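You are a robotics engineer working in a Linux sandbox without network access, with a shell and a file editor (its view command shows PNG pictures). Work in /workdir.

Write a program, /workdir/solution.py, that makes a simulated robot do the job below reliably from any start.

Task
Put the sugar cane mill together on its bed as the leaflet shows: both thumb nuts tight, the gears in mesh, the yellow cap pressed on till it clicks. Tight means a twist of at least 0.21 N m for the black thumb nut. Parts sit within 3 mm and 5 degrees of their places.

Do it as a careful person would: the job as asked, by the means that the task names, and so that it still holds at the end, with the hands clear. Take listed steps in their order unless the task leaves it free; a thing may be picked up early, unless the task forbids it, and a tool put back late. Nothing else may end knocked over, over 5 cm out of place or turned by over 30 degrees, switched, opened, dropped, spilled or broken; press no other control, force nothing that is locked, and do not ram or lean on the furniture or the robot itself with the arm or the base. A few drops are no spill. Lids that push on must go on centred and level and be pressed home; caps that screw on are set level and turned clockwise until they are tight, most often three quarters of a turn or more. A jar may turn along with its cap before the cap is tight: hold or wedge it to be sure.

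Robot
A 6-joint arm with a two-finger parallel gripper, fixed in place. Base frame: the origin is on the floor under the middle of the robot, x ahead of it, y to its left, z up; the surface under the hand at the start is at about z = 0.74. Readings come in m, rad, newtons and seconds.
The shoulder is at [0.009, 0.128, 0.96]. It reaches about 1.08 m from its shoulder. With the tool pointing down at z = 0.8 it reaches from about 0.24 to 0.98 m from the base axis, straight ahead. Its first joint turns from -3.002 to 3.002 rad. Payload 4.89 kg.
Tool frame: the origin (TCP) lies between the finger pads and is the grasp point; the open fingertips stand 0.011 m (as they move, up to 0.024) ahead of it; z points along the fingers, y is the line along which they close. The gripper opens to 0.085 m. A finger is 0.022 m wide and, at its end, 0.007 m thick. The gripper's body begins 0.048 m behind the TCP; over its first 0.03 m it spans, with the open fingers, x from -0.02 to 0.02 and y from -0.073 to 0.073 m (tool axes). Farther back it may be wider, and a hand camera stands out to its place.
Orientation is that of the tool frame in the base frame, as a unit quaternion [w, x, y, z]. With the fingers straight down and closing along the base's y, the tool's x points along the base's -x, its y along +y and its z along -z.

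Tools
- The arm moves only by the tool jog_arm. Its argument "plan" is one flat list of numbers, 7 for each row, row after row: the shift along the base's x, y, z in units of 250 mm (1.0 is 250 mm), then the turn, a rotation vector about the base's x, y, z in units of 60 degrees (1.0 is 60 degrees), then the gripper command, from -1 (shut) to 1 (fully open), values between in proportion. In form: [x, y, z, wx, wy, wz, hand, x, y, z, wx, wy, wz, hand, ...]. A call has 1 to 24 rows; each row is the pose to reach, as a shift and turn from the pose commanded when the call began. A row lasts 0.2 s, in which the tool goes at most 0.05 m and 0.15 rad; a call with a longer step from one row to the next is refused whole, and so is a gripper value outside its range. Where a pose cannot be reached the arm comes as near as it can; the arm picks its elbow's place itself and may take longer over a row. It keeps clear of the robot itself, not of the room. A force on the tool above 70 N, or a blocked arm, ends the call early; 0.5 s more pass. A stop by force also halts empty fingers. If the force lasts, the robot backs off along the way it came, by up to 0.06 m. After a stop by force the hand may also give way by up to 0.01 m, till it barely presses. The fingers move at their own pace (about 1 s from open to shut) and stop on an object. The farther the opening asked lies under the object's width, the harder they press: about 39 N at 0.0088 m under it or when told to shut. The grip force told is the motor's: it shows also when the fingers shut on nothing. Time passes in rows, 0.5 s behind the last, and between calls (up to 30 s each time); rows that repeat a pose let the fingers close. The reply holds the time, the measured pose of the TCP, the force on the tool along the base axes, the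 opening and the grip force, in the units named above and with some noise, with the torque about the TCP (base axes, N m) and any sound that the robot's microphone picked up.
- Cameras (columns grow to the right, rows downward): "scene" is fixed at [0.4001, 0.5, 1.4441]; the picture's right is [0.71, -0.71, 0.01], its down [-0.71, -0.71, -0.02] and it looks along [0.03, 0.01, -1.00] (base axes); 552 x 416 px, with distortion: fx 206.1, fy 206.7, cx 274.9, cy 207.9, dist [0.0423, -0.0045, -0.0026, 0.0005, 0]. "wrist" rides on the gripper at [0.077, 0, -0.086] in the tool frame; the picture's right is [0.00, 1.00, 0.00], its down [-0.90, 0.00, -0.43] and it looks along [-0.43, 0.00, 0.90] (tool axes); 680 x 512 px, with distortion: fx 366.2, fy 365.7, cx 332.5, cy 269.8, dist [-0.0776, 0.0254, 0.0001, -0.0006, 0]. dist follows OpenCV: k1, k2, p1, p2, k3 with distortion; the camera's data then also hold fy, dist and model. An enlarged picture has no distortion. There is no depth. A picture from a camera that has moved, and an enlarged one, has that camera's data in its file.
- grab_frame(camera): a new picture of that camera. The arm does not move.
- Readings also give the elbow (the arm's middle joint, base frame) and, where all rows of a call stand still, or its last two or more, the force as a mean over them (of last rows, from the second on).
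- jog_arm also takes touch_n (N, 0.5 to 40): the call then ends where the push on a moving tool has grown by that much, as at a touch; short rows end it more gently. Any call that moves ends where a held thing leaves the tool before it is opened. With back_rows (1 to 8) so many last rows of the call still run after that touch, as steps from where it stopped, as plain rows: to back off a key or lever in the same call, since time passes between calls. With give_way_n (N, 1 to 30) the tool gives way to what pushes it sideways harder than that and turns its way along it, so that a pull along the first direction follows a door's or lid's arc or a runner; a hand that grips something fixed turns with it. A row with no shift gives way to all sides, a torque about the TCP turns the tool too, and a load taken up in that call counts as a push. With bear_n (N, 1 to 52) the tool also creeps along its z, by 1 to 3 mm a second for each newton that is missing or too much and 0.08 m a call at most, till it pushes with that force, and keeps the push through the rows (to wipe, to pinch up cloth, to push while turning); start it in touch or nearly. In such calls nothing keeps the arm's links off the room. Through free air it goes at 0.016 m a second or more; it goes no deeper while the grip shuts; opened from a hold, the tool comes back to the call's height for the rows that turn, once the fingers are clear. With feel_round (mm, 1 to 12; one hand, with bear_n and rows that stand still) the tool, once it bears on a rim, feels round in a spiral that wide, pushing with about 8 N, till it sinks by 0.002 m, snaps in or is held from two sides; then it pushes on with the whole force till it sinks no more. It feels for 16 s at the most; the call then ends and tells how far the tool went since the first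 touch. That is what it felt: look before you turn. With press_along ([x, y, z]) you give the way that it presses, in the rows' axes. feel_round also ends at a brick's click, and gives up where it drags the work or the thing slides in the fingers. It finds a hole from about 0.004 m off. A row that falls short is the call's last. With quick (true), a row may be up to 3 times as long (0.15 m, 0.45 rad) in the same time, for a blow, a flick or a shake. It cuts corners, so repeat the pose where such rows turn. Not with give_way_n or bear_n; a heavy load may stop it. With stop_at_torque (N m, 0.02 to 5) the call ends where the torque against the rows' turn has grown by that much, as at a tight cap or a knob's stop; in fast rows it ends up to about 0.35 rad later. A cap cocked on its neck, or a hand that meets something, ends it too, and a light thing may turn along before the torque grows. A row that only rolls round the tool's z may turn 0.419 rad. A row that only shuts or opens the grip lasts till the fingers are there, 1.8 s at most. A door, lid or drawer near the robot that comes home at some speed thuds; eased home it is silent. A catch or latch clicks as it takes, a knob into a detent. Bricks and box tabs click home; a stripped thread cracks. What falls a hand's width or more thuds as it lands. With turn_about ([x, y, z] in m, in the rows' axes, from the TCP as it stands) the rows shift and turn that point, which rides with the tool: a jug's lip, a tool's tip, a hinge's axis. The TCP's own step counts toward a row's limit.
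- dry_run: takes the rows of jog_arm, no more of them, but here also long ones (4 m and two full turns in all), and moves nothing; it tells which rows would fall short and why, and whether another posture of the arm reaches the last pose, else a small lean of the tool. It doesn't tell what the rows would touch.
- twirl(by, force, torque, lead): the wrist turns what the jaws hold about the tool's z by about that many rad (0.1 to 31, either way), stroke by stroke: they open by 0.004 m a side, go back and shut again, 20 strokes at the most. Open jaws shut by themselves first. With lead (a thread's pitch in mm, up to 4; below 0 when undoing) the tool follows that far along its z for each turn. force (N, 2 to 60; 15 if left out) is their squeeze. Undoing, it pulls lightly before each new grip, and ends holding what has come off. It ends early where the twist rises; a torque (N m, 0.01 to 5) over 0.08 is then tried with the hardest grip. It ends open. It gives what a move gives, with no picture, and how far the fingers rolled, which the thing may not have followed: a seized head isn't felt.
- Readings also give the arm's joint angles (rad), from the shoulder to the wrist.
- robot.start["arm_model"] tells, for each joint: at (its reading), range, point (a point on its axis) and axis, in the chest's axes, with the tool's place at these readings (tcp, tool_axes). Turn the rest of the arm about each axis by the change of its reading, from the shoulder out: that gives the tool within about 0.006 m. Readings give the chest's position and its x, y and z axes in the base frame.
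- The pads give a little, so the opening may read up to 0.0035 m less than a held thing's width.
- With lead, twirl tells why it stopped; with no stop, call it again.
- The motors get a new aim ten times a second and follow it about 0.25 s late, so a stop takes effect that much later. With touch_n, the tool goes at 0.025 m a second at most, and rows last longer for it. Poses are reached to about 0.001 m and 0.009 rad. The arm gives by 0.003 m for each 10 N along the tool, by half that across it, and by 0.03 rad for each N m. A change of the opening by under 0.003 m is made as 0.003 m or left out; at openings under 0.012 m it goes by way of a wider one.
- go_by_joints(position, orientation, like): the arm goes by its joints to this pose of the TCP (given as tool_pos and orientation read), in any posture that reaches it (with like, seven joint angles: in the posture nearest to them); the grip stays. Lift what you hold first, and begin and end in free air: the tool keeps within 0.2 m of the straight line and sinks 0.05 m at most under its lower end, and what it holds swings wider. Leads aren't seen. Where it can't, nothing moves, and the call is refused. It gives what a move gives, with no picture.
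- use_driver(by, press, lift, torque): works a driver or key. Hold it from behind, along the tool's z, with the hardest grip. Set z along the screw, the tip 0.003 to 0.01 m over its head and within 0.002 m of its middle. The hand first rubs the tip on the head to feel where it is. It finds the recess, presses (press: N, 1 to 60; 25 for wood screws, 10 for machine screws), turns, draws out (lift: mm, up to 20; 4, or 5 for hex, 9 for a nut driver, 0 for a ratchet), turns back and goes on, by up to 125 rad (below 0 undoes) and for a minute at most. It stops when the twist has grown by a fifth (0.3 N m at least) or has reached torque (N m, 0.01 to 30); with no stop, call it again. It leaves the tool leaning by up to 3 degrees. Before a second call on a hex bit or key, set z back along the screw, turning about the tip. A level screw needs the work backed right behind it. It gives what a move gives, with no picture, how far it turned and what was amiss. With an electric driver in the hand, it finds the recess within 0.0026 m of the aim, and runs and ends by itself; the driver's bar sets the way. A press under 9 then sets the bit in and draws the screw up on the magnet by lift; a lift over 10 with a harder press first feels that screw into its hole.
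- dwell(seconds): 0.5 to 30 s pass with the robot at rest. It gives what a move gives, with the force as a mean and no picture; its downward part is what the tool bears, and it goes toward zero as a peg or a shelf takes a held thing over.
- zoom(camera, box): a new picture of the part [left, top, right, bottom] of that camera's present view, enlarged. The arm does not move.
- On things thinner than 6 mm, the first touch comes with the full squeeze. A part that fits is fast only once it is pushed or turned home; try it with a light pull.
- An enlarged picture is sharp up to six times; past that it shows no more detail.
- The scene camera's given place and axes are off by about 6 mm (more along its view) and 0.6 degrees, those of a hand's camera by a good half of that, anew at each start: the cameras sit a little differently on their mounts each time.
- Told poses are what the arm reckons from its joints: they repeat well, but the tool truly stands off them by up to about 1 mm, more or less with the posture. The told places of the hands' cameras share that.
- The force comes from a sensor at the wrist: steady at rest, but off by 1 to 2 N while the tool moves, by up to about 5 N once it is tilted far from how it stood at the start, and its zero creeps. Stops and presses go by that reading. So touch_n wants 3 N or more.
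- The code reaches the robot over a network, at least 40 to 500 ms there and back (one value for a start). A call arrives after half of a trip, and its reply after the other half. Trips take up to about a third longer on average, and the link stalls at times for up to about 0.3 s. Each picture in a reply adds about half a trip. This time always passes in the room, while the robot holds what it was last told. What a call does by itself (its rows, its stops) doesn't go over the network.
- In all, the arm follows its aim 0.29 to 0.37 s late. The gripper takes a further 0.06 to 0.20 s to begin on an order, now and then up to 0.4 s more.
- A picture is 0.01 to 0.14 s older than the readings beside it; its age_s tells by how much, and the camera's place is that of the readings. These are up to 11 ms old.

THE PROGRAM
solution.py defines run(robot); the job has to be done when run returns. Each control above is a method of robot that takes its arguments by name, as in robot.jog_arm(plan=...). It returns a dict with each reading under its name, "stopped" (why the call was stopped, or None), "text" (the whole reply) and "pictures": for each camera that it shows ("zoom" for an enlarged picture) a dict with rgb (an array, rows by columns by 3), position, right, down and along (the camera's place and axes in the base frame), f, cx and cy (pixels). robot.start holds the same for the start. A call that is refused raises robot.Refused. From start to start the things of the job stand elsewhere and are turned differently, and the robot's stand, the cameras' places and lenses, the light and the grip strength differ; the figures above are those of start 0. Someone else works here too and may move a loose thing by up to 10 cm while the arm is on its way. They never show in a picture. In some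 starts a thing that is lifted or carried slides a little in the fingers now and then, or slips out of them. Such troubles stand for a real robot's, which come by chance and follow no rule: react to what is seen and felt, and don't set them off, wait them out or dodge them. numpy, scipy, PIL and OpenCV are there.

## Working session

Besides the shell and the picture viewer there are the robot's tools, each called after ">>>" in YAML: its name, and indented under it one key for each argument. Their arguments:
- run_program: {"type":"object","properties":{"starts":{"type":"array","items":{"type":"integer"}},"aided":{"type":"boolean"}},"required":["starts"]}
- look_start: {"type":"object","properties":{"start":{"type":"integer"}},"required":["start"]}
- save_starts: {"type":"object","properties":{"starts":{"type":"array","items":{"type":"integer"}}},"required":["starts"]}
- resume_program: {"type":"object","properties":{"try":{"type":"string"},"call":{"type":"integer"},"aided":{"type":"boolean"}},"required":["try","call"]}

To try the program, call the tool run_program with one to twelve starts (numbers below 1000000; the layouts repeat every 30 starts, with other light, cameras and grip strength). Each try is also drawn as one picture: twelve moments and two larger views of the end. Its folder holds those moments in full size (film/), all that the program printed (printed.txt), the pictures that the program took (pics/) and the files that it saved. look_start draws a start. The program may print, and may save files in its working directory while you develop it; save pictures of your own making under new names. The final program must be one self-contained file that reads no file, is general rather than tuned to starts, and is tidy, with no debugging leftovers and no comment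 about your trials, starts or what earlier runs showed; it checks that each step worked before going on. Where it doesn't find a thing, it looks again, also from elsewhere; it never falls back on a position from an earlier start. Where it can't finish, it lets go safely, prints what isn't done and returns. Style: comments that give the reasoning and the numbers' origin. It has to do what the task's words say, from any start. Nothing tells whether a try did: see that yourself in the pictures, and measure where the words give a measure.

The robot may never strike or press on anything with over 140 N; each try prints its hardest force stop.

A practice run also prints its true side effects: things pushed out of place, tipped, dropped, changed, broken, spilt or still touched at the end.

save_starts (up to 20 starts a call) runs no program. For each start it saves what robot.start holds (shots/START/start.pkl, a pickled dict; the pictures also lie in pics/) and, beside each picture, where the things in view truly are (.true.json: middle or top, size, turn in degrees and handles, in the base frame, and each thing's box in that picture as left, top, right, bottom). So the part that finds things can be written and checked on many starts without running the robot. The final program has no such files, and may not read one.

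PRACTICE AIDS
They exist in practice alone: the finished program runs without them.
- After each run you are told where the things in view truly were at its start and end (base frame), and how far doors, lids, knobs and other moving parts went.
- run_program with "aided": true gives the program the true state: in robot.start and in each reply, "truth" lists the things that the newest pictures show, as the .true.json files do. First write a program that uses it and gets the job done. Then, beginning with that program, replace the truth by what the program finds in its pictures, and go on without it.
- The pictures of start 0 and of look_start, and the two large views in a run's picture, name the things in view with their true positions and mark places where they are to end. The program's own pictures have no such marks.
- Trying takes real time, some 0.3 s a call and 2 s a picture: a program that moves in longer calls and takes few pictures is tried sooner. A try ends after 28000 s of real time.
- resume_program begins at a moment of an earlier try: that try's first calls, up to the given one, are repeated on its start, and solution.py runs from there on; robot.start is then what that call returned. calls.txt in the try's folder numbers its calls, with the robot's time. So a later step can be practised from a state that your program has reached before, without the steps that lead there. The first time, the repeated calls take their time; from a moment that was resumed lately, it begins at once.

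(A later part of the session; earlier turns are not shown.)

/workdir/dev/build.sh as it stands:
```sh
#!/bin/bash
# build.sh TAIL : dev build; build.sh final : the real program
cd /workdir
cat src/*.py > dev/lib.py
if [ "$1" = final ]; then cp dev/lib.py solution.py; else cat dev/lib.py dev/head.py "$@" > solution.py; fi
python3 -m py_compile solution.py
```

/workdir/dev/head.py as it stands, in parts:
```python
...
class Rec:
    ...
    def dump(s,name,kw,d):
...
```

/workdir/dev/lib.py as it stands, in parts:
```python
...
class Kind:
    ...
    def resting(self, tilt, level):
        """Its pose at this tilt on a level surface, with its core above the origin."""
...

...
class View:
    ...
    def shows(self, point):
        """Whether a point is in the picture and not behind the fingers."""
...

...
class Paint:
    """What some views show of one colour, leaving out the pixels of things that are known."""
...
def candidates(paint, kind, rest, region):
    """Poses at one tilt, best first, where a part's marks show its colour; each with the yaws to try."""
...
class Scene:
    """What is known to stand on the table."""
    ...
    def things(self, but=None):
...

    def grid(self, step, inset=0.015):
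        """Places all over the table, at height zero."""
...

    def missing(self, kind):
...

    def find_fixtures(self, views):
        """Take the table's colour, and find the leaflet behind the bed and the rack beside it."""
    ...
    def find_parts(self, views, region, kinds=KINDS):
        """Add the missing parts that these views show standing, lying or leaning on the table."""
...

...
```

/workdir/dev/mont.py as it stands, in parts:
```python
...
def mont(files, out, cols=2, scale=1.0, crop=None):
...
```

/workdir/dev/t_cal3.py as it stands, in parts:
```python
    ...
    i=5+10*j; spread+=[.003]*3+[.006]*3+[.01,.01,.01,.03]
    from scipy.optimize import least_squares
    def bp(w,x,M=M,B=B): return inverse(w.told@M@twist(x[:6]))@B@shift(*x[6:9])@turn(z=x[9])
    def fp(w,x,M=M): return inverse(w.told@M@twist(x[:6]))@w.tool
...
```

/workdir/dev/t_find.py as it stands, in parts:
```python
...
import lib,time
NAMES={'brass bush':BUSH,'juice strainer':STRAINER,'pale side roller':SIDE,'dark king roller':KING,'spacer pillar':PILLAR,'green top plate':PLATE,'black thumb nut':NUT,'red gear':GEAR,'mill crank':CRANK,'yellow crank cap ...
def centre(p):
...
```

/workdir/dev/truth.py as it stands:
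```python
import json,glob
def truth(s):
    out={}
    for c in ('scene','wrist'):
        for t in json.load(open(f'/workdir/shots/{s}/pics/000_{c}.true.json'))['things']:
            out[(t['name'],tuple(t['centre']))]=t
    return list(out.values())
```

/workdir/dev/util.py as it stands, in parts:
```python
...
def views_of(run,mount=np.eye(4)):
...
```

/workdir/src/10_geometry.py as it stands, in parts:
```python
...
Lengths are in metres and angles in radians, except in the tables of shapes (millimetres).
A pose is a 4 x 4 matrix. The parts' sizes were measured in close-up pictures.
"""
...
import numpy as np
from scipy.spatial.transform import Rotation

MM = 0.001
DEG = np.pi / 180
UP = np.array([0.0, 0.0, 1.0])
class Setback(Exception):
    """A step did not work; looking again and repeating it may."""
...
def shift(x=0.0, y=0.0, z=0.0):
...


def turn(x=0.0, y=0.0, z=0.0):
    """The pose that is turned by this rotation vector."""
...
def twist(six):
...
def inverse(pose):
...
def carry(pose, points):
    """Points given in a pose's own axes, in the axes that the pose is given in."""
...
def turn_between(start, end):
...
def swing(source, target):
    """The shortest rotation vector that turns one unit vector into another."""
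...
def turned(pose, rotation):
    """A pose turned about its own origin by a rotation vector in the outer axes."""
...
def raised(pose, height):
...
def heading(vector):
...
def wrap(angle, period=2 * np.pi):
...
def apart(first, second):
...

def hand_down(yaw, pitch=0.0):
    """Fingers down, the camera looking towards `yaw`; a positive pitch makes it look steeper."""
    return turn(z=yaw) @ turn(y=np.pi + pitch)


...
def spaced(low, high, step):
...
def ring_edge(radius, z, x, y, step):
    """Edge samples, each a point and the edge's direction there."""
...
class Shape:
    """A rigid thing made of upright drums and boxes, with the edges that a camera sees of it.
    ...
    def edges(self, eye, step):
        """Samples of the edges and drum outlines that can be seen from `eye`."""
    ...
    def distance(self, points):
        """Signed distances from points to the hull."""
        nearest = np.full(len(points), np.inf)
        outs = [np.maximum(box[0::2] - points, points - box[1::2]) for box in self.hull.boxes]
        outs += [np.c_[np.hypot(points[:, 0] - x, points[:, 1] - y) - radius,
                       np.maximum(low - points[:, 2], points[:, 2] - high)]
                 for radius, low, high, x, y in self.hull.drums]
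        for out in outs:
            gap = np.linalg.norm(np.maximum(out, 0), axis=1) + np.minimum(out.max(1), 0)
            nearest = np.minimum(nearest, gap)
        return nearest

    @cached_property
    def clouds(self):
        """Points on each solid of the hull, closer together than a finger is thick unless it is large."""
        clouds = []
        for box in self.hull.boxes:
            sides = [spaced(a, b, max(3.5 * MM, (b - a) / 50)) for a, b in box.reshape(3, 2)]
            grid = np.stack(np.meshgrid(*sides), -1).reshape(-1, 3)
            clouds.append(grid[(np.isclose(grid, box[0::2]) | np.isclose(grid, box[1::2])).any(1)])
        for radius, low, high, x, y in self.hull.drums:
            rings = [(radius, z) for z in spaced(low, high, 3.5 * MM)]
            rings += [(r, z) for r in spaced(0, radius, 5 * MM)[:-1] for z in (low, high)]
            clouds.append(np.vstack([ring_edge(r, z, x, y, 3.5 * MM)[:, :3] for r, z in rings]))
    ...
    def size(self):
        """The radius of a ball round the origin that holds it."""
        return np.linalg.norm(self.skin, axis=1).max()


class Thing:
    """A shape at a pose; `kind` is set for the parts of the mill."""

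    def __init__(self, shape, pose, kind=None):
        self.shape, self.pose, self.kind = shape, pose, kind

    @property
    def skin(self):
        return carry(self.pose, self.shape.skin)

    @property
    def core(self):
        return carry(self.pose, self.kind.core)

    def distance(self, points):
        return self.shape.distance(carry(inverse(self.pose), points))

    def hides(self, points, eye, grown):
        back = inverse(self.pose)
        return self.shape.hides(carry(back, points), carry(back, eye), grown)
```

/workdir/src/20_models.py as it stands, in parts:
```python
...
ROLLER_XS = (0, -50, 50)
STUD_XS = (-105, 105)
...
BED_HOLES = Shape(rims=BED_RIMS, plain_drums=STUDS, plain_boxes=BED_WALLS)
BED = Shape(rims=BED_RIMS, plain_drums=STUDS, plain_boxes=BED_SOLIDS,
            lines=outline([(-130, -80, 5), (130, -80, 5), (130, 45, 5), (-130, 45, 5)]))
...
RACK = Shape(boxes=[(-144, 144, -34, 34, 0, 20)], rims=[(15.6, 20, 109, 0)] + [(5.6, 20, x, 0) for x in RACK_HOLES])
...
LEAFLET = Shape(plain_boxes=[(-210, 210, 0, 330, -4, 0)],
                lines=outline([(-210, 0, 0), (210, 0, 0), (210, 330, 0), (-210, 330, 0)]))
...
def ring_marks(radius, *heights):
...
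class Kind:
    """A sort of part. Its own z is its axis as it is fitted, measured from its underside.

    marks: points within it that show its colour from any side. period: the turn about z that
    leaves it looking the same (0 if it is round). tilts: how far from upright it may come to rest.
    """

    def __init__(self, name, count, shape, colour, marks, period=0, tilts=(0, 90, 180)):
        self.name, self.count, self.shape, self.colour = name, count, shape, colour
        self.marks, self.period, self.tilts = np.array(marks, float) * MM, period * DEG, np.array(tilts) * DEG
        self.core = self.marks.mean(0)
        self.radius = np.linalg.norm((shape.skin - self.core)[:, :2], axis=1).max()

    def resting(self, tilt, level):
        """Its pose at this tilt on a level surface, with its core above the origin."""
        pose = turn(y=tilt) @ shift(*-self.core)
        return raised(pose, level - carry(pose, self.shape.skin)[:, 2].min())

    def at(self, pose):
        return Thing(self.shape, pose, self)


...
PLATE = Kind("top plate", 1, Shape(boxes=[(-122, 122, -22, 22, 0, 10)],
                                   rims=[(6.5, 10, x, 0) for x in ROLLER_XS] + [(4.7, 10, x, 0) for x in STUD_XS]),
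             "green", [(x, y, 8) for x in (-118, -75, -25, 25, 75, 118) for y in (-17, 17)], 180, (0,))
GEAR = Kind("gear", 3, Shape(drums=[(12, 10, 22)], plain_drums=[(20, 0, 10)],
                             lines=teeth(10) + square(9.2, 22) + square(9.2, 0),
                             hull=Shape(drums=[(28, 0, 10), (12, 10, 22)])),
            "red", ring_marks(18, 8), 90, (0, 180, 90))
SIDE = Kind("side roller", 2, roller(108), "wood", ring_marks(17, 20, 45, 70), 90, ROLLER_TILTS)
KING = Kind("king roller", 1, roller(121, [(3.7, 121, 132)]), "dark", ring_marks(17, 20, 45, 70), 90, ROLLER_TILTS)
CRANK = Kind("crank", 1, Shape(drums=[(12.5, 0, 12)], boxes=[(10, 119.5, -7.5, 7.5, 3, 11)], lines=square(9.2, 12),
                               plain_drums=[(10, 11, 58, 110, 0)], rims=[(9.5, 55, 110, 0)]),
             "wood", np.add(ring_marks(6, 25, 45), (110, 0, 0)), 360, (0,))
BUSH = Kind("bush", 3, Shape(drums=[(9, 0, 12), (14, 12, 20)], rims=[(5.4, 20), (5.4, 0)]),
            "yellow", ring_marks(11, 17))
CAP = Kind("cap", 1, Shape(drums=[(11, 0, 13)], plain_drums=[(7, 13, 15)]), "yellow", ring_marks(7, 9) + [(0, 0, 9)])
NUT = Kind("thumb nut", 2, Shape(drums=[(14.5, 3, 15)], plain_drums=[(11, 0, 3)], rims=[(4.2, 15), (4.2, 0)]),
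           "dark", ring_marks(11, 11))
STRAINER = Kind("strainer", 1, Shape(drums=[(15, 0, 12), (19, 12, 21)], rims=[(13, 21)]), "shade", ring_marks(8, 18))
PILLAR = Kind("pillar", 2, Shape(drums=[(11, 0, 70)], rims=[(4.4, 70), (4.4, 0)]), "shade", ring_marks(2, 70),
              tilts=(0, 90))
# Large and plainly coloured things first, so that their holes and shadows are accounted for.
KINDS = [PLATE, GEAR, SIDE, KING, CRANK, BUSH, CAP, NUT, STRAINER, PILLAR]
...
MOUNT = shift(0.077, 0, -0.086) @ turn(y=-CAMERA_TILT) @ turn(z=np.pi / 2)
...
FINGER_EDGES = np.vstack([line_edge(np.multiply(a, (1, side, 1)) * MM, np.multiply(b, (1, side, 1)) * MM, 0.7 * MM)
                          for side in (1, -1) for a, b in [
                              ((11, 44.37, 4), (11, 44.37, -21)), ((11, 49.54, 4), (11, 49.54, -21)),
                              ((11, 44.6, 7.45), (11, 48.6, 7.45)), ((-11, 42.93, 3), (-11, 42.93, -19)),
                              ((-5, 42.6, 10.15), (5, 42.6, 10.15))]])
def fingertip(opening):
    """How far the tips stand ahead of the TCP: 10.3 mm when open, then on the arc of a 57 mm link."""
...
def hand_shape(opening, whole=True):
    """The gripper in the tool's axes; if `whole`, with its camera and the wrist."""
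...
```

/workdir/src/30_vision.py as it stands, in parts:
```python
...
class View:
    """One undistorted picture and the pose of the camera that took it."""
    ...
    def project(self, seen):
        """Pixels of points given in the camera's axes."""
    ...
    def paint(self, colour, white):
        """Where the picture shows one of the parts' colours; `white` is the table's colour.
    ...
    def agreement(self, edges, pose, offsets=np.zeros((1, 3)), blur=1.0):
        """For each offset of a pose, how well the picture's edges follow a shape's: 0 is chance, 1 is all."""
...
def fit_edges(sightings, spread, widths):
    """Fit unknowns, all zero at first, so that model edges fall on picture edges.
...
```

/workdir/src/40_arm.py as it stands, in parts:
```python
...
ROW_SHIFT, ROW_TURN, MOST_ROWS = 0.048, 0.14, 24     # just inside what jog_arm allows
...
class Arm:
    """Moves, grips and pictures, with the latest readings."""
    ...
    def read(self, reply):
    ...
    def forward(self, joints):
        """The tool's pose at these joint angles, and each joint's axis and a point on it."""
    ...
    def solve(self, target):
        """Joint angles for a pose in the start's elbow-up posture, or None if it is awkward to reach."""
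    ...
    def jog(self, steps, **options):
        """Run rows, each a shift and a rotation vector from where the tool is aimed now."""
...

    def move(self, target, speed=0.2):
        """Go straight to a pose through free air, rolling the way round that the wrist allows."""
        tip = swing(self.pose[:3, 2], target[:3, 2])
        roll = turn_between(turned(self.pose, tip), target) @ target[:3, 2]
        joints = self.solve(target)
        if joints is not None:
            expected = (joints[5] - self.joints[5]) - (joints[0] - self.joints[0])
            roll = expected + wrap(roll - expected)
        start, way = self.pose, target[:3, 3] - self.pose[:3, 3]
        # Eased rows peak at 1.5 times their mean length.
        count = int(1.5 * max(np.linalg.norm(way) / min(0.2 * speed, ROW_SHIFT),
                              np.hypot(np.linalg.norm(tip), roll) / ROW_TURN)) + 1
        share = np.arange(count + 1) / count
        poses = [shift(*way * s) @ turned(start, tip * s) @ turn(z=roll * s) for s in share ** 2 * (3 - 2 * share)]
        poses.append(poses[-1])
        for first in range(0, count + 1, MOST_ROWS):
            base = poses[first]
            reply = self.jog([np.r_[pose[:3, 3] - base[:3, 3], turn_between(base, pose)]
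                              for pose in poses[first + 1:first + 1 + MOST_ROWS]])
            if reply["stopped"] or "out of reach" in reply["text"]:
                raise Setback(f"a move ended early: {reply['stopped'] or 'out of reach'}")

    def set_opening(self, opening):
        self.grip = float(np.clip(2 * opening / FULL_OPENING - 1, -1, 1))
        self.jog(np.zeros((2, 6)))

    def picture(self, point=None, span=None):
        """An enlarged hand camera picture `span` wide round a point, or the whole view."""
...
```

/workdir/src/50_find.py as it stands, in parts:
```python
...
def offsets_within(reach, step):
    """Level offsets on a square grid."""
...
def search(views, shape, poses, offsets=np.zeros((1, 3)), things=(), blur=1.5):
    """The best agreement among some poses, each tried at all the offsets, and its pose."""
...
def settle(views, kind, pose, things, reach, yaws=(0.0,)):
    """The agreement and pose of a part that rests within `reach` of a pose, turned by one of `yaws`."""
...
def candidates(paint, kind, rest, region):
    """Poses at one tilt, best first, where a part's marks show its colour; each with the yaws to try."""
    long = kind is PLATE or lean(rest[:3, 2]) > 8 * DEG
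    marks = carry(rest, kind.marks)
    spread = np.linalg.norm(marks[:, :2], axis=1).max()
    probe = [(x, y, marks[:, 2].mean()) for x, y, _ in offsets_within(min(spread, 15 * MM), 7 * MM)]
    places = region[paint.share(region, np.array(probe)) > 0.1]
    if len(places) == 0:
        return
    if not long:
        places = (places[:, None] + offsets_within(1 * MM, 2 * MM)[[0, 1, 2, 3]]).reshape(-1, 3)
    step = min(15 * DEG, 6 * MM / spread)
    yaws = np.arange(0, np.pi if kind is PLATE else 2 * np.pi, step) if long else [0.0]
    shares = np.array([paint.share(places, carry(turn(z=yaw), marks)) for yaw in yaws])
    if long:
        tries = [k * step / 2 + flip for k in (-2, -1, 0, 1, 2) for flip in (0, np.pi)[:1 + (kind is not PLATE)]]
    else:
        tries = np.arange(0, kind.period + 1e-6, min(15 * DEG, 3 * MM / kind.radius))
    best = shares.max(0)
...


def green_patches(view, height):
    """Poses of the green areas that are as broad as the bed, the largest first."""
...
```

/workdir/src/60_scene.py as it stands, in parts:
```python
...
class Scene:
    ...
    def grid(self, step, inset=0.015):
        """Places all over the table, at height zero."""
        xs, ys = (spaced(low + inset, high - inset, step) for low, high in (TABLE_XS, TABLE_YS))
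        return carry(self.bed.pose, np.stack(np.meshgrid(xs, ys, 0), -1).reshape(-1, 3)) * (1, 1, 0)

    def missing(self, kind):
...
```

```bash
cd /workdir; python3 - <<'E'
p='/workdir/src/10_geometry.py'; s=open(p).read()
s=s.replace("from scipy.spatial.transform","from scipy.optimize import least_squares\nfrom scipy.spatial.transform")
old=s[s.index('        nearest = np.full(len(points), np.inf)'):s.index('    @cached_property\n    def clouds')]
new='''        outs = [np.maximum(box[0::2] - points, points - box[1::2]).T for box in self.hull.boxes]
        outs += [(np.hypot(points[:, 0] - x, points[:, 1] - y) - radius,
                  np.maximum(low - points[:, 2], points[:, 2] - high), np.full(len(points), -1.0))
                 for radius, low, high, x, y in self.hull.drums]
        outs = np.array(outs)
        return (np.sqrt((np.maximum(outs, 0) ** 2).sum(1)) + np.minimum(outs.max(1), 0)).min(0)

    @cached_property
    def corners(self):
        """The extreme points of the hull's solids."""
        boxes = [list(itertools.product(*box.reshape(3, 2))) for box in self.hull.boxes]
        drums = [ring_edge(r, z, x, y, r / 4)[:, :3] for r, *ends, x, y in self.hull.drums for z in ends]
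        return np.vstack(boxes + drums)

'''
s=s.replace(old,new)
s=s.replace("        return np.linalg.norm(self.skin, axis=1).max()","        return np.linalg.norm(self.corners, axis=1).max()")
s=s.replace('''    @property
    def skin(self):
        return carry(self.pose, self.shape.skin)
''','''    @cached_property
    def skin(self):
        return carry(self.pose, self.shape.skin)
''')
s=s.replace('''"""A shape at a pose; `kind` is set for the parts of the mill."""''','''"""A shape at a fixed pose; `kind` is set for the parts of the mill."""''')
s=s.replace('''def hand_down(''','''def between(start, end, share, roll=None):
    """A pose on the straight way between two: it tips the shortest way and rolls about its z."""
    tip = swing(start[:3, 2], end[:3, 2])
    shortest = turn_between(turned(start, tip), end) @ end[:3, 2]
    roll = shortest if roll is None else roll + wrap(shortest - roll)
    return shift(*(end[:3, 3] - start[:3, 3]) * share) @ turned(start, tip * share) @ turn(z=roll * share)


def hand_down(''')
open(p,'w').write(s)

p='/workdir/src/40_arm.py'; s=open(p).read()
old=s[s.index('    def move(self, target'):s.index('    def set_opening')]
new='''    def way_to(self, start, end, joints, speed=0.2):
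        """Poses 0.2 s apart on the straight way to `end`, rolling the way round that the wrist allows."""
        final = self.solve(end)
        roll = None if final is None else (final[5] - joints[5]) - (final[0] - joints[0])
        angle = 10 * np.linalg.norm(turn_between(start, between(start, end, 0.1, roll)))
        # Eased rows peak at 1.5 times their mean length.
        count = int(1.5 * max(apart(start, end) / min(0.2 * speed, ROW_SHIFT), angle / ROW_TURN)) + 1
        share = np.arange(count + 1) / count
        return [between(start, end, s, roll) for s in share ** 2 * (3 - 2 * share)]

    def follow(self, poses, **options):
        """Run through poses, the first of which is where the tool is; the reason for an early end, if any."""
        for first in range(0, len(poses) - 1, MOST_ROWS):
            base = poses[first]
            reply = self.jog([np.r_[pose[:3, 3] - base[:3, 3], turn_between(base, pose)]
                              for pose in poses[first + 1:first + 1 + MOST_ROWS]], **options)
            if reply["stopped"] or "out of reach" in reply["text"]:
                return reply["stopped"] or "out of reach"
        return None

    def move(self, *targets, speed=0.2):
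        """Go straight from pose to pose through free air."""
        poses, joints = [self.pose], self.joints
        for target in targets:
            poses += self.way_to(poses[-1], target, joints, speed)[1:]
            joints = joints if (solved := self.solve(target)) is None else solved
        ended = self.follow(poses + poses[-1:])
        if ended:
            raise Setback(f"a move ended early: {ended}")

    def feel(self, way, step=1 * MM, force=3.0):
        """Go by the vector `way` in short rows until something is touched; whether it was."""
        count = int(np.ceil(np.linalg.norm(way) / step))
        ended = self.follow([shift(*way * k / count) @ self.pose for k in range(count + 1)], touch_n=force)
        if ended and "force on the tool changed" not in ended:
            raise Setback(f"a move ended early: {ended}")
        return bool(ended)

    def weigh(self):
        """The steady force on the tool."""
        self.read(self.robot.dwell(seconds=0.5))
        return self.force

'''
s=s.replace(old,new)
open(p,'w').write(s)
E
cat >> src/50_find.py <<'E'

def calibrate(views, finger_view, bed):
    """The camera's error on its mount and the bed's pose, from views all round the bed's holes.

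    Turning about the vertical cannot show the camera's height on the tool; the fingers do.
    """
    side = spaced(-9 * MM, 9 * MM, 0.6 * MM)
    offsets = np.array(list(itertools.product(side, side, side[::3]))) @ finger_view.pose[:3, :3].T
    score, seen_tool = -1.0, finger_view.tool
    for offsets, blur in ((offsets, 2.5), (offsets / 6, 1.0)):
        scores = finger_view.agreement(FINGER_EDGES[::3], seen_tool, offsets, blur)
        score, seen_tool = scores.max(), shift(*offsets[scores.argmax()]) @ seen_tool
    found = [search([view], BED, [bed @ turn(z=yaw * DEG) for yaw in (-1, 0, 1)], offsets_within(0.02, 1 * MM))
             for view in views]
    if score < 0.3 or sum(score > 0.45 for score, _ in found) < 3:
        raise Setback("the bed's holes or the fingers were not seen well enough")

    def bed_of(unknowns):
        return bed @ shift(*unknowns[6:9]) @ turn(z=unknowns[9])

    # Each sighting: a view, edges, where they seem to be, and where they are by the unknowns.
    sightings = [(view, view.edges(BED_HOLES, pose, spacing=4), pose, bed_of)
                 for view, (score, pose) in zip(views, found) if score > 0.45]
    sightings.append((finger_view, FINGER_EDGES, seen_tool, lambda _: finger_view.tool))
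    spread = np.array([3 * MM] * 3 + [0.006] * 3 + [0.01, 0.01, 0.01, 0.03])

    def misses(unknowns):
        pixels = [view.project(carry(inverse(view.told @ twist(unknowns)) @ pose_of(unknowns), edges[::20, :3]))
                  - view.pixels(carry(seen, edges[::20, :3])) for view, edges, seen, pose_of in sightings]
        return np.r_[np.vstack(pixels).ravel() / 3, unknowns / spread]

    rough = least_squares(misses, np.zeros(10), x_scale=spread).x
    unknowns = rough + fit_edges(
        [(view, edges, lambda more, told=view.told, pose_of=pose_of:
          inverse(told @ twist(rough + more)) @ pose_of(rough + more)) for view, edges, _, pose_of in sightings],
        spread, (4, 3, 2, 1.5, 1, 0.7))
    return twist(unknowns), bed_of(unknowns)


E
cat > src/70_plan.py <<'E'
# ---------------------------------------------------------------------------- room to move

ROOMY = 6 * MM        # more room than this earns a grasp no further credit


class Room:
    """Measures how near the hand, or what it holds, comes to the table and the things on it."""

    def __init__(self, arm, things, level):
        self.arm, self.things, self.level = arm, things, level
        self.points = np.vstack([thing.skin for thing in things] or [np.zeros((0, 3))])

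    def gap(self, shape, pose, most=ROOMY):
        """The distance from a shape to the nearest thing, or `most` if that is less."""
        corners = carry(pose, shape.corners)
        near = self.points[((self.points > corners.min(0) - most) & (self.points < corners.max(0) + most)).all(1)]
        near = carry(inverse(pose), near)
        near = near[((near > shape.corners.min(0) - most) & (near < shape.corners.max(0) + most)).all(1)]
        return min(most, shape.distance(near).min()) if len(near) else most

    def above_table(self, shape, pose):
        return carry(pose, shape.corners)[:, 2].min() - self.level

    def reaches(self, pose):
        """Whether the arm can take this pose with its wrist housings (6 cm in radius) clear."""
        joints = self.arm.solve(pose)
        if joints is None:
            return False
        housings = self.arm.forward(joints)[2][3:5]
        return housings[:, 2].min() > self.level + 0.08 and all(
            thing.distance(housings).min() > 0.075 for thing in self.things)

    def shaft(self, shape, pose, least):
        """The least gap as a shape rises straight up from a pose; it gives up under `least`."""
        gap = ROOMY
        for height in np.array([0, 5, 12, 20, 30, 45, 60, 80, 100]) * MM:
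            gap = min(gap, self.gap(shape, raised(pose, height)))
            if gap < least:
                break
        return gap

    def route(self, end, load, margin=12 * MM):
        """Up, across and down to `end`, no higher than `load` (shapes at poses in the tool) needs.

        Carrying low keeps the fall short if a part slips.
        """
        ends, lifts = [self.arm.pose, end], [0.0, 0.0]
        while max(lifts) < 0.35:
            high = [raised(pose, lift) for pose, lift in zip(ends, lifts)]
            way = self.arm.way_to(*high, self.arm.joints, speed=0.1)
            blocked = next((k for k, pose in enumerate(way) if any(
                min(self.gap(shape, pose @ held, margin), self.above_table(shape, pose @ held)) < margin
                for shape, held in load)), None)
            if blocked is None:
                if any(self.arm.solve(pose) is None for pose in way[1:-1:3]):
                    return None
                return [pose for pose, lift in zip(high, lifts) if lift] + [end]
            share = blocked / (len(way) - 1)
            for k in sorted((0, 1), key=lambda k: abs(k - share) + 3 * high[k][2, 3] * (0.15 < share < 0.85)):
                if self.arm.solve(raised(high[k], 12 * MM)) is not None:
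                    lifts[k] += 12 * MM
                    break
            else:
                return None
        return None


class Grasp:
    """How the hand holds a part: the tool's pose in the part's axes and the width between the pads."""

    def __init__(self, tool, width, cost=0.0):
        self.tool, self.width, self.cost = tool, width, cost


def pinch(point, width, yaw, pitch, depth, cost=0.0):
    """The grasp whose fingertips reach `depth` past a point of the part (millimetres)."""
    ahead = fingertip(width * MM) - depth * MM
    return Grasp(shift(*np.multiply(point, MM)) @ hand_down(yaw, pitch) @ shift(z=-ahead), width * MM, cost)


def fitting_grasps(kind, yaws):
    """Grasps from straight above, with the fingertips just clear of what the part is fitted on."""
    def all_round(width, low):
        return [pinch((0, 0, low), width, yaw, 0, 0) for yaw in yaws]

    if kind is PLATE:
        return [pinch((x, 0, 1.8), 44, yaw, 0, 0, abs(x) / 10) for x in (0, -25, 25) for yaw in (0, np.pi)]
    if kind is CRANK:
        return [pinch((27, 0, 3), 15, yaw, 0, 0) for yaw in (0, np.pi)]
    if kind in (SIDE, KING):
        return [pinch((0, 0, 89), 8.4, k * np.pi / 2, 0, 0) for k in range(4)]
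    return all_round(*{STRAINER: (38, 13.5), BUSH: (28, 13.5), PILLAR: (22, 48), NUT: (29, 3),
                       GEAR: (24, 11.5), CAP: (22, 2)}[kind])


E
cat > dev/tail_exp.py <<'E'
NAMES={'brass bush':BUSH,'juice strainer':STRAINER,'pale side roller':SIDE,'dark king roller':KING,'spacer pillar':PILLAR,'green top plate':PLATE,'black thumb nut':NUT,'red gear':GEAR,'mill crank':CRANK,'yellow crank cap':CAP}
def six(T): return np.r_[T[:3,3]*1e3,Rotation.from_matrix(T[:3,:3]).as_rotvec()/DEG]
class Job:
    def __init__(s,robot):
        s.robot=robot; s.arm=Arm(robot)
    def vantage(s,point,yaw,dist,pitches=(0,0.15,0.3,-0.15,0.44,-0.3)):
        for pitch in pitches:
            R=hand_down(yaw,pitch); cam=R@MOUNT
            T=shift(*(point-cam[:3,3]-dist*cam[:3,2]))@R
            if s.arm.solve(T) is not None: return T
    def setup(s):
        arm=s.arm
        for c in green_patches(View(s.robot.start['pictures']['scene']),0.772):
            p=c[:3,3]; T=s.vantage(p,heading(p),0.40,(0.1,0,-0.2))
            if T is None: continue
            arm.move(T); v=arm.picture(p,0.5)
            c=(green_patches(v,0.772) or [c])[0]
            if c[:3,1]@p<0: c=c@turn(z=np.pi)
            sc,bed=search([v],BED,[c@shift(y=0.0175)@turn(z=a*DEG) for a in np.arange(-8,8.1,1)],offsets_within(0.03,0.002))
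            if sc>0.4: break
        back=heading(bed[:3,1]); p=carry(bed,[0,-0.015,0]); V=[]
        for dy,dist,pit in ((0,0.30,0),(1.5,0.30,0),(2.6,0.30,0),(-2.6,0.30,0),(-1.5,0.30,0),(0,0.36,-0.4)):
            T=s.vantage(p,back+dy,dist,(pit,))
            if T is None: continue
            arm.move(T); V.append(arm.picture(p,0.25))
        arm.mount_error,bed=calibrate(V,arm.picture(carry(arm.pose,[0.011,0,-.005]),0.125),bed)
        print('cal',six(arm.mount_error),six(bed))
        s.scene=Scene(bed); V=[]
        for y in (-0.13,0.12):
            for x in (-0.45,-0.15,0.15,0.45)[::1 if y<0 else -1]:
                p=carry(bed,[x,y,-0.032]); T=s.vantage(p,back-x*0.6,0.46,(0.15,0.3,0.44,0,-0.15,-0.3))
                if T is None: continue
                arm.move(T); V.append(arm.picture(p,0.62))
        s.scene.find_fixtures(V); s.scene.find_parts(V,s.scene.grid(.004))
        print('missing',[k.name for k in KINDS if s.scene.missing(k)])
    def room(s,but=None): return Room(s.arm,s.scene.things(but),s.scene.level)
    def travel(s,T,load=[],but=None):
        r=s.room(but).route(T,[(hand_shape(round(s.arm.opening,3)),np.eye(4))]+load)
        if r is None: raise Setback('no route')
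        s.arm.move(*r)
    def look(s,part,span=0.13):
        v=s.arm.picture(part.core,max(span,2.6*part.kind.radius)); k=part.kind
        yaws=np.arange(0,90,5)*DEG if k in (SIDE,KING) else [0]
        sc,pose=settle([v],k,part.pose,s.scene.things(part),4*MM,yaws)
        if k in (SIDE,KING):
            sh=Shape(boxes=[(-4.2,4.2,-4.2,4.2,87,108 if k is SIDE else 121)]); v=s.arm.picture(carry(pose,[0,0,.1]),.05)
            sc2,pose=search([v],sh,[pose@turn(z=a*DEG) for a in range(0,90,2)],offsets_within(.0008,.0004),blur=2.5); print('   square',round(sc2,2))
        print('  look',k.name,round(sc,2),six(inverse(part.pose)@pose))
        new=k.at(pose); s.scene.loose[s.scene.loose.index(part)]=new; return new
    def fit(s,kind,goal,mouth,hook=None):
        arm=s.arm; sc=s.scene; back=heading(sc.bed.pose[:3,1])
        part=min([p for p in sc.loose if p.kind is kind],key=lambda p:np.linalg.norm(p.core[:2]))
        s.travel(s.vantage(part.core,heading(part.core),0.24)); part=s.look(part)
        room=s.room(part); best=None
        for g in fitting_grasps(kind,np.arange(24)*15*DEG):
            T=part.pose@g.tool
            if not room.reaches(T): continue
            v=room.shaft(hand_shape(g.width+.01),T,0)/MM-g.cost-abs(wrap(heading(-T[:3,0])-back))*.3
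            if best is None or v>best[0]: best=(v,g,T)
        v,g,T=best; print('  grasp',round(v,1))
        arm.set_opening(g.width+.01); s.travel(T@shift(z=-.03)); arm.move(T,speed=.05); arm.set_opening(g.width-.01)
        print('  width',arm.opening,arm.reply['gripper_force'],arm.force)
        sc.loose.remove(part); held=inverse(arm.pose)@part.pose; held[1,3]=inverse(g.tool)[1,3]; room=s.room(); best=None
        for a in np.arange(0,2*np.pi-.01,kind.period or 15*DEG):
            G=goal@turn(z=a); T=G@inverse(held)
            if not room.reaches(T): continue
            v=room.shaft(hand_shape(g.width+.005),T,0)/MM-abs(wrap(heading(-T[:3,0])-back))*.3
            if best is None or v>best[0]: best=(v,G)
        v,G=best; print('  place',round(v,1))
        s.travel(raised(G,mouth+.006)@inverse(held),[(kind.shape,held)])
        P=arm.pose@held; v=arm.picture(carry(P,kind.core),max(.06,3*kind.radius))
        P2=fit([v],kind.shape,P,[.002,.0003,.002,.005,.05,.05 if kind.period else .001],arm.pose@shift(z=.015),widths=(8,5,3,2,1))
        print('  in hand',round(search([v],kind.shape,[P2])[0],2),six(inverse(P)@P2),'tool',six(inverse(arm.pose)@P2)[:3]-six(held)[:3])
        arm.move(raised(G,mouth+.004)@inverse(held),speed=.05); f0=arm.weigh().copy()
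        left=lambda:((arm.pose@held)[2,3]-G[2,3])/MM
        print('  aim err',six(inverse(G)@arm.pose@held))
        for k in range(4):
            t=arm.feel(-UP*(left()+2)*MM,1.5*MM,3+2*k); print('  feel',t,round(left(),2),arm.weigh()-f0,arm.reply['text'].count('lick'))
            if left()<1.2: break
        if left()>1.2 and kind not in (NUT,CAP):
            d=arm.jog(np.zeros((5,6)),bear_n=8,feel_round=2); print('  FEEL',d['stopped'],[l for l in d['text'].split('\n') if ':' not in l or 'fe' in l],left(),six(inverse(G)@arm.pose@held))
            t=arm.feel(-UP*(left()+2)*MM,1.5*MM,4); print('  feel',t,round(left(),2),arm.weigh()-f0)
        if hook: hook(left)
        arm.set_opening(g.width+.006); arm.move(raised(arm.pose,.05),speed=.1)
        v=arm.picture(carry(G,kind.core),max(.1,3*kind.radius)); P=fit([v],kind.shape,G,[.001,.001,.001,.02,.02,.05],shift(*carry(G,kind.core)),sc.things(),(5,3,2,1))
        print('  after',round(search([v],kind.shape,[P],things=sc.things())[0],2),six(inverse(G)@P))
        sc.fitted.append(kind.at(G)); arm.set_opening(.085)
    def save(s,n):
        _pk.dump((s.arm.mount_error,s.arm.bias,s.scene.bed.pose,s.scene.white,s.scene.rack.pose,s.scene.leaflet.pose,[[(KINDS.index(p.kind),p.pose) for p in l] for l in (s.scene.loose,s.scene.fitted)]),open(f'/workdir/dev/state_{n}.pkl','wb')); print('SAVED',n,'call',s.robot.n)
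    def load(s,n):
        s.arm.mount_error,s.arm.bias,B,w,r,l,(lo,fi)=_pk.load(open(f'/workdir/dev/state_{n}.pkl','rb'))
        sc=s.scene=Scene(B); sc.white=w; sc.rack=Thing(RACK,r); sc.leaflet=Thing(LEAFLET,l)
        sc.loose=[KINDS[k].at(p) for k,p in lo]; sc.fitted=[KINDS[k].at(p) for k,p in fi]
def run(robot):
    robot=Rec(robot); J=Job(robot); J.setup(); J.save(0)
    at=lambda x,y,z,a=0:J.scene.bed.pose@shift(x*MM,y*MM,z*MM)@turn(z=a*DEG)
    steps=[(STRAINER,at(0,-52,-12),.012)]+[(BUSH,at(x,0,-12),.012) for x in ROLLER_XS]+[(KING,at(0,0,-7),.015)]+[(SIDE,at(x,0,-7,15),.015) for x in (-50,50)]+[(PILLAR,at(x,0,0),.1) for x in STUD_XS]+[(PLATE,at(0,0,70),.055)]+[(NUT,at(-105,0,80),.02)]
    for i,st in enumerate(steps):
        print(i+1,st[0].name,robot.last['time'])
        try: J.fit(*st); J.save(i+1)
        except Exception: _tb.print_exc(); print(_tb.format_exc()); return
E
dev/build.sh dev/tail_exp.py; cd dev; python3 - <<'E'
from truth import truth
import numpy as np
for s in (2,3,6,8,13,15,17,18):
    T=truth(s); print(s,len(T),sorted([(round(float(np.hypot(t['centre'][0]-.06,t['centre'][1])),2),t['name'].split()[-1]) for t in T])[-3:])
E
```

```text
2 16 [(0.69, 'bush'), (0.73, 'bush'), (0.8, 'roller')]
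3 16 [(0.74, 'bush'), (0.8, 'plate'), (0.86, 'roller')]
6 16 [(0.85, 'strainer'), (0.89, 'roller'), (0.98, 'pillar')]
8 16 [(0.92, 'roller'), (0.93, 'bush'), (0.97, 'pillar')]
13 16 [(0.96, 'roller'), (1.0, 'bush'), (1.02, 'pillar')]
15 16 [(0.83, 'bush'), (0.84, 'plate'), (0.98, 'bush')]
17 16 [(0.87, 'bush'), (0.92, 'roller'), (0.94, 'bush')]
18 16 [(0.85, 'roller'), (0.91, 'roller'), (0.93, 'bush')]
```

>>> run_program:
  starts: [2]

```text
start 2: the program crashed; ended at 86 s after 33 calls; force stops 0; side effects: none; picture: runs/008_start2/film.png
truly, at the start (base frame, m): brass bush middle [0.508, -0.236, 0.75], turned 14.0 degrees; pale side roller middle [0.839, -0.191, 0.794], turned -177.0 degrees; red gear middle [0.393, -0.295, 0.751], turned 11.0 degrees; brass bush middle [0.691, -0.269, 0.75], turned -87.0 degrees; dark king roller middle [0.717, -0.086, 0.806], turned -137.0 degrees; red gear middle [0.439, -0.146, 0.751], turned -93.0 degrees; brass bush middle [0.784, 0.102, 0.75], turned -177.0 degrees; pale side roller middle [0.621, -0.039, 0.794], turned 110.0 degrees; red gear middle [0.574, -0.434, 0.751], turned -173.0 degrees; juice strainer middle [0.741, 0.054, 0.75], turned 48.0 degrees; spacer pillar middle [0.713, 0.095, 0.775], turned -50.0 degrees; spacer pillar middle [0.623, 0.054, 0.775], turned -128.0 degrees; green top plate middle [0.466, -0.539, 0.745], turned 132.0 degrees; mill crank middle [0.542, -0.096, 0.769], turned 127.0 degrees; black thumb nut middle [0.334, -0.23, 0.747], turned 162.0 degrees; black thumb nut middle [0.269, -0.516, 0.747], turned 49.0 degrees
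truly, at the end (base frame, m): brass bush middle [0.508, -0.236, 0.75], turned 14.0 degrees; pale side roller middle [0.839, -0.191, 0.794], turned -177.0 degrees; red gear middle [0.393, -0.295, 0.751], turned 11.0 degrees; brass bush middle [0.691, -0.269, 0.75], turned -87.0 degrees; dark king roller middle [0.717, -0.086, 0.806], turned -137.0 degrees; red gear middle [0.439, -0.146, 0.751], turned -93.0 degrees; brass bush middle [0.784, 0.102, 0.75], turned -177.0 degrees; pale side roller middle [0.621, -0.039, 0.794], turned 110.0 degrees; red gear middle [0.574, -0.434, 0.751], turned -173.0 degrees; juice strainer middle [0.741, 0.054, 0.75], turned 48.0 degrees; spacer pillar middle [0.713, 0.095, 0.775], turned -50.0 degrees; spacer pillar middle [0.623, 0.054, 0.775], turned -128.0 degrees; green top plate middle [0.466, -0.539, 0.745], turned 132.0 degrees; mill crank middle [0.542, -0.096, 0.769], turned 127.0 degrees; black thumb nut middle [0.334, -0.23, 0.747], turned 162.0 degrees; black thumb nut middle [0.269, -0.516, 0.747], turned 49.0 degrees
cal [ 1.19 -1.09 -3.34 -0.21  0.2  -0.14] [ 614.64 -262.11  774.74   -0.     -0.   -135.09]
missing ['pillar']
SAVED 0 call 33
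Traceback (most recent call last):
  File "solution.py", line 1153, in run
    print(i+1,st[0].name,robot.last['time'])
                         ~~~~~~~~~~^^^^^^^^
KeyError: 'time'
```

```bash
cd /workdir; sed -i "s/robot.last\['time'\]/J.arm.reply['time']/" dev/tail_exp.py; cd dev; cat > /tmp/a.py <<'E'
import sys; sys.path.insert(0,'/workdir/dev')
from util import *
import lib
M,bias,B,w,r,l,(lo,fi)=pickle.load(open('/workdir/dev/state_0.pkl','rb'))
S=views_of('/workdir/runs/008_start2',M)[-8:]
sc=Scene(B); sc.white=w; sc.rack=Thing(RACK,r); sc.leaflet=Thing(LEAFLET,l); sc.loose=[KINDS[k].at(p) for k,p in lo if KINDS[k] is not PILLAR]
P=Paint(S,'shade',w,sc.things(),sc.table)
rest=PILLAR.resting(0,sc.level)
for p in ([.713,.095,0],[.623,.054,0]):
    pl=p+offsets_within(.004,.002); print(P.share(pl,carry(rest,PILLAR.marks)).max(), P.share(pl,np.array([(x,y,.81) for x,y,_ in offsets_within(.002,.007)])).max())
    print(settle(S,PILLAR,shift(*p)@rest,sc.things(),.006)[0])
for p,_ in candidates(P,PILLAR,rest,sc.grid(.004)): print(p[:3,3]*1e3,P.share(p[None,:3,3]*(1,1,0),carry(rest,PILLAR.marks)))
mont([np.hstack([v.rgb[...,::-1],np.dstack([l*255,l[...,0]*0]).astype(np.uint8)]) for v,l in P.layers if v.shows(np.array([.623,.054,.81])) or v.shows(np.array([.713,.095,.81]))],'/tmp/m.png',2,.7)
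E
python3 /tmp/a.py
```

```text
0.799048211839464 0.6777017116546631
0.6646341710113639
0.8206275569068061 0.6928021113077799
0.6947137681416161
[ 671.41 -628.18  740.74] [0.88]
[ 665.79 -618.89  740.74] [0.87]
[ 682.7  -630.19  740.74] [0.8]
[ 665.82 -607.6   740.74] [0.8]
[ 677.08 -618.9   740.74] [0.8]
[ 934.67 -270.02  740.74] [0.8]
```

View /tmp/m.png

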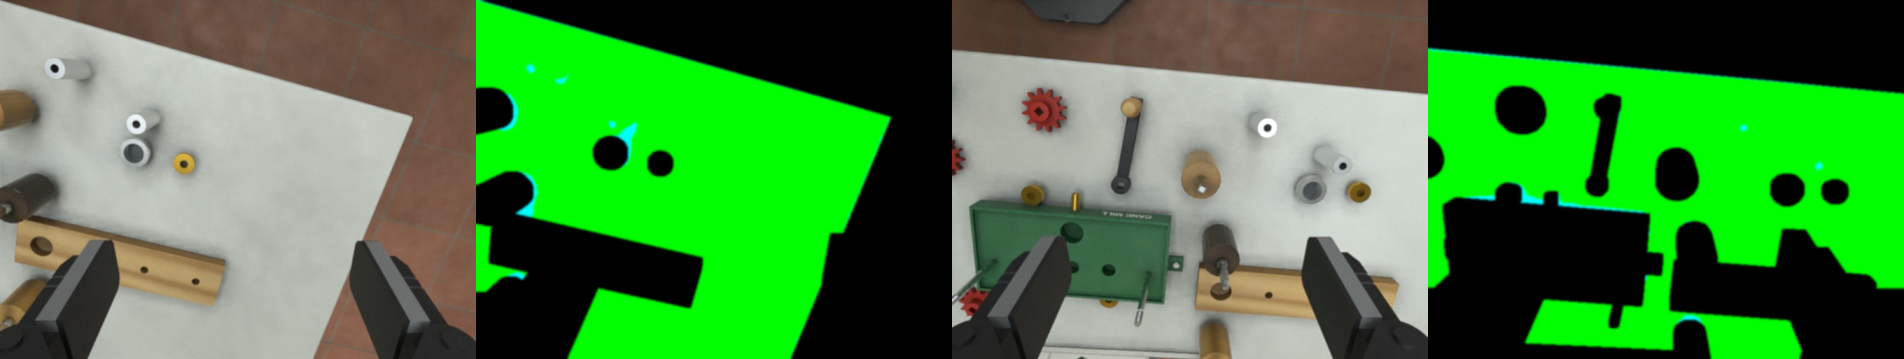

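```bash
cd /workdir; python3 - <<'E'
p='/workdir/src/20_models.py'; s=open(p).read()
s=s.replace('''    marks: points within it that show its colour from any side. period: the turn about z that
    leaves it looking the same (0 if it is round). tilts: how far from upright it may come to rest.
''','''    marks: points within it that show its colour from any side; bare: points that do not, which
    tell it from a shadow. period: the turn about z that leaves it looking the same (0 if it is
    round). tilts: how far from upright it may come to rest.
''')
s=s.replace("tilts=(0, 90, 180)):","tilts=(0, 90, 180), bare=()):")
s=s.replace("        self.core = self.marks.mean(0)\n","        self.bare = np.reshape(bare, (-1, 3)) * MM\n        self.core = self.marks.mean(0)\n")
s=s.replace('''"dark", ring_marks(11, 11))''','''"dark", ring_marks(11, 11), bare=ring_marks(26, 8))''')
s=s.replace('''rims=[(13, 21)]), "shade", ring_marks(8, 18))''','''rims=[(13, 21)]),
                "shade", ring_marks(8, 18), bare=ring_marks(16, 21))''')
s=s.replace('''"shade", ring_marks(2, 70),
              tilts=(0, 90))''','''
              "shade", ring_marks(2, 70), tilts=(0, 90), bare=ring_marks(8, 70))''').replace("(4.4, 0)]), \n","(4.4, 0)]),\n")
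open(p,'w').write(s)
p='/workdir/src/50_find.py'; s=open(p).read()
s=s.replace('''    if long:
        tries =''','''    if len(kind.bare) and not long:
        shares -= 0.5 * paint.share(places, carry(rest, kind.bare))
    if long:
        tries =''')
open(p,'w').write(s)
p='/workdir/src/60_scene.py'; s=open(p).read()
s=s.replace('''        return carry(self.bed.pose, np.stack(np.meshgrid(xs, ys, 0), -1).reshape(-1, 3)) * (1, 1, 0)
''','''        places = carry(self.table.pose, np.stack(np.meshgrid(xs, ys, 0), -1).reshape(-1, 3))
        if self.leaflet:
            x, y, _ = carry(inverse(self.leaflet.pose), places).T
            places = places[(np.abs(x) > 0.215) | (y < 0)]
        return places * (1, 1, 0)
''').replace('"""Places all over the table, at height zero."""','"""Places all over the table but for the leaflet\'s stand, at height zero."""')
open(p,'w').write(s)
E
dev/build.sh dev/tail_exp.py
```

```text
(no output)
```

>>> run_program:
  starts: [2]

```text
start 2: the program ran to its end; ended at 585 s after 226 calls; force stops 0; side effects: none; picture: runs/009_start2/film.png
truly, at the start (base frame, m): brass bush middle [0.508, -0.236, 0.75], turned 14.0 degrees; pale side roller middle [0.839, -0.191, 0.794], turned -177.0 degrees; red gear middle [0.393, -0.295, 0.751], turned 11.0 degrees; brass bush middle [0.691, -0.269, 0.75], turned -87.0 degrees; dark king roller middle [0.717, -0.086, 0.806], turned -137.0 degrees; red gear middle [0.439, -0.146, 0.751], turned -93.0 degrees; brass bush middle [0.784, 0.102, 0.75], turned -177.0 degrees; pale side roller middle [0.621, -0.039, 0.794], turned 110.0 degrees; red gear middle [0.574, -0.434, 0.751], turned -173.0 degrees; juice strainer middle [0.741, 0.054, 0.75], turned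 48.0 degrees; spacer pillar middle [0.713, 0.095, 0.775], turned -50.0 degrees; spacer pillar middle [0.623, 0.054, 0.775], turned -128.0 degrees; green top plate middle [0.466, -0.539, 0.745], turned 132.0 degrees; mill crank middle [0.542, -0.096, 0.769], turned 127.0 degrees; black thumb nut middle [0.334, -0.23, 0.747], turned 162.0 degrees; black thumb nut middle [0.269, -0.516, 0.747], turned 49.0 degrees
truly, at the end (base frame, m): pale side roller middle [0.581, -0.296, 0.82], turned 150.0 degrees; red gear middle [0.393, -0.295, 0.751], turned 11.0 degrees; dark king roller middle [0.615, -0.261, 0.832], turned -135.0 degrees; red gear middle [0.439, -0.146, 0.751], turned -93.0 degrees; pale side roller middle [0.651, -0.227, 0.812], turned 60.0 degrees; red gear middle [0.574, -0.434, 0.751], turned -173.0 degrees; juice strainer middle [0.578, -0.225, 0.772], turned 48.0 degrees; spacer pillar middle [0.541, -0.336, 0.809], turned -50.0 degrees; spacer pillar middle [0.69, -0.188, 0.809], turned -127.0 degrees; green top plate middle [0.616, -0.261, 0.849], turned 45.0 degrees; mill crank middle [0.542, -0.096, 0.769], turned 127.0 degrees; black thumb nut middle [0.689, -0.187, 0.869], turned 162.0 degrees; black thumb nut middle [0.269, -0.516, 0.747], turned 49.0 degrees; yellow crank cap middle [0.23, -0.345, 0.748], turned 66.0 degrees; roller rack middle [0.863, -0.056, 0.749], turned -135.0 degrees; mill leaflet middle [0.807, -0.438, 0.873], turned -133.0 degrees
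  feel True -0.61 [0.06 0.71 0.08] 0
  after 0.75 [ 0.48 -0.63 -1.18 -0.01  0.14  0.47]
SAVED 5 call 115
6 side roller 301.5
   square 0.45
  look side roller 0.66 [ -0.19   1.12  -0.29  -0.13  -0.23 167.48]
  grasp 5.9
  width 0.0084 26.1 [0.56 0.4  0.48]
  place 5.6
  in hand 0.72 [-0.13  0.57  1.53  0.35  0.17 -0.14] tool [-0.45  0.46 -1.32]
  aim err [-0.46  0.54 19.1   0.18  0.13 -0.12]
  feel False -2.6 [0.57 0.06 0.34] 0
  after 0.55 [-1.16  0.05 -3.88 -0.18  0.14 -1.43]
SAVED 6 call 132
7 side roller 340.3
   square 0.48
  look side roller 0.68 [-0.45  0.25 -0.2  -0.28 -0.02  5.97]
  grasp 5.8
  width 0.0084 25.9 [-0.15  0.47  0.42]
  place 5.6
  in hand 0.69 [-0.44  0.18  1.17 -0.12  0.18 -0.26] tool [ 0.12 -0.22 -1.06]
  aim err [ 0.14  1.03 19.42  0.34 -0.    0.24]
  feel True -0.28 [-0.21  0.18  1.05] 0
  after 0.75 [ 0.51  0.39 -0.77 -0.41 -0.05  0.25]
SAVED 7 call 149
8 pillar 383.9
  look pillar 0.8 [ 0.04  0.26 -0.18 -0.   -0.22 -0.14]
  grasp 6.0
  width 0.0217 22.7 [-0.55  0.38  0.8 ]
  place -1.1
  in hand 0.75 [-2.05  2.34  0.62  1.8   1.74  0.01] tool [ 3.09 -0.01 -0.15]
  aim err [  0.33  -0.25 104.02  -0.11   0.08   0.3 ]
  feel True 0.12 [ 0.22 -0.13  0.8 ] 0
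  after 0.8 [-0.29  0.09 -0.22  0.23  0.19  0.01]
SAVED 8 call 168
9 pillar 438.6
  look pillar 0.84 [ 0.07  0.3  -0.27  0.03 -0.21  0.08]
  grasp 6.0
  width 0.022 24.1 [-0.31  0.19  0.85]
  place -1.1
  in hand 0.78 [-1.4   0.29 -0.56  0.78  1.51 -0.01] tool [ 1.29 -0.22  0.41]
  aim err [  0.12   0.1  103.91  -0.05   0.21  -0.05]
  feel True -0.19 [0.65 0.29 0.77] 0
  after 0.73 [-0.59  0.22 -0.29  0.04 -0.06  0.12]
SAVED 9 call 186
10 top plate 491.2
  look top plate 0.87 [0.6  0.05 0.05 0.   0.07 0.06]
  grasp 6.0
  width 0.0441 24.9 [0.13 0.14 0.66]
  place 4.9
  in hand 0.67 [-0.13  0.18  0.26 -0.01  0.11  0.12] tool [ 0.38 -0.09 -0.56]
  aim err [-0.34  0.06 59.19  0.26  0.05 -0.06]
  feel False -0.71 [ 0.41 -0.73  1.9 ] 0
  after 0.69 [ 0.69  0.31 -0.22 -0.04 -0.16 -0.01]
SAVED 10 call 204
11 thumb nut 535.3
  look thumb nut 0.86 [ 0.04  0.08  0.08 -0.03 -0.    0.07]
  grasp 6.0
  width 0.03 24.7 [-0.3   0.38  0.65]
  place 3.4
  in hand 0.7 [-0.29  0.25  0.23 -0.06  0.03 -0.  ] tool [0.38 0.03 0.17]
  aim err [ 0.35 -0.29 24.24 -0.06  0.25  0.05]
  feel True 7.44 [ 0.18 -0.18  0.4 ] 0
  feel True 7.44 [ 0.26 -0.12  0.41] 0
  feel True 7.44 [ 0.28 -0.19  0.41] 0
  feel True 7.44 [ 0.19 -0.29  0.4 ] 0
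  after 0.34 [-0.33  0.88 -0.67 -0.69 -1.03 -0.44]
SAVED 11 call 226
```

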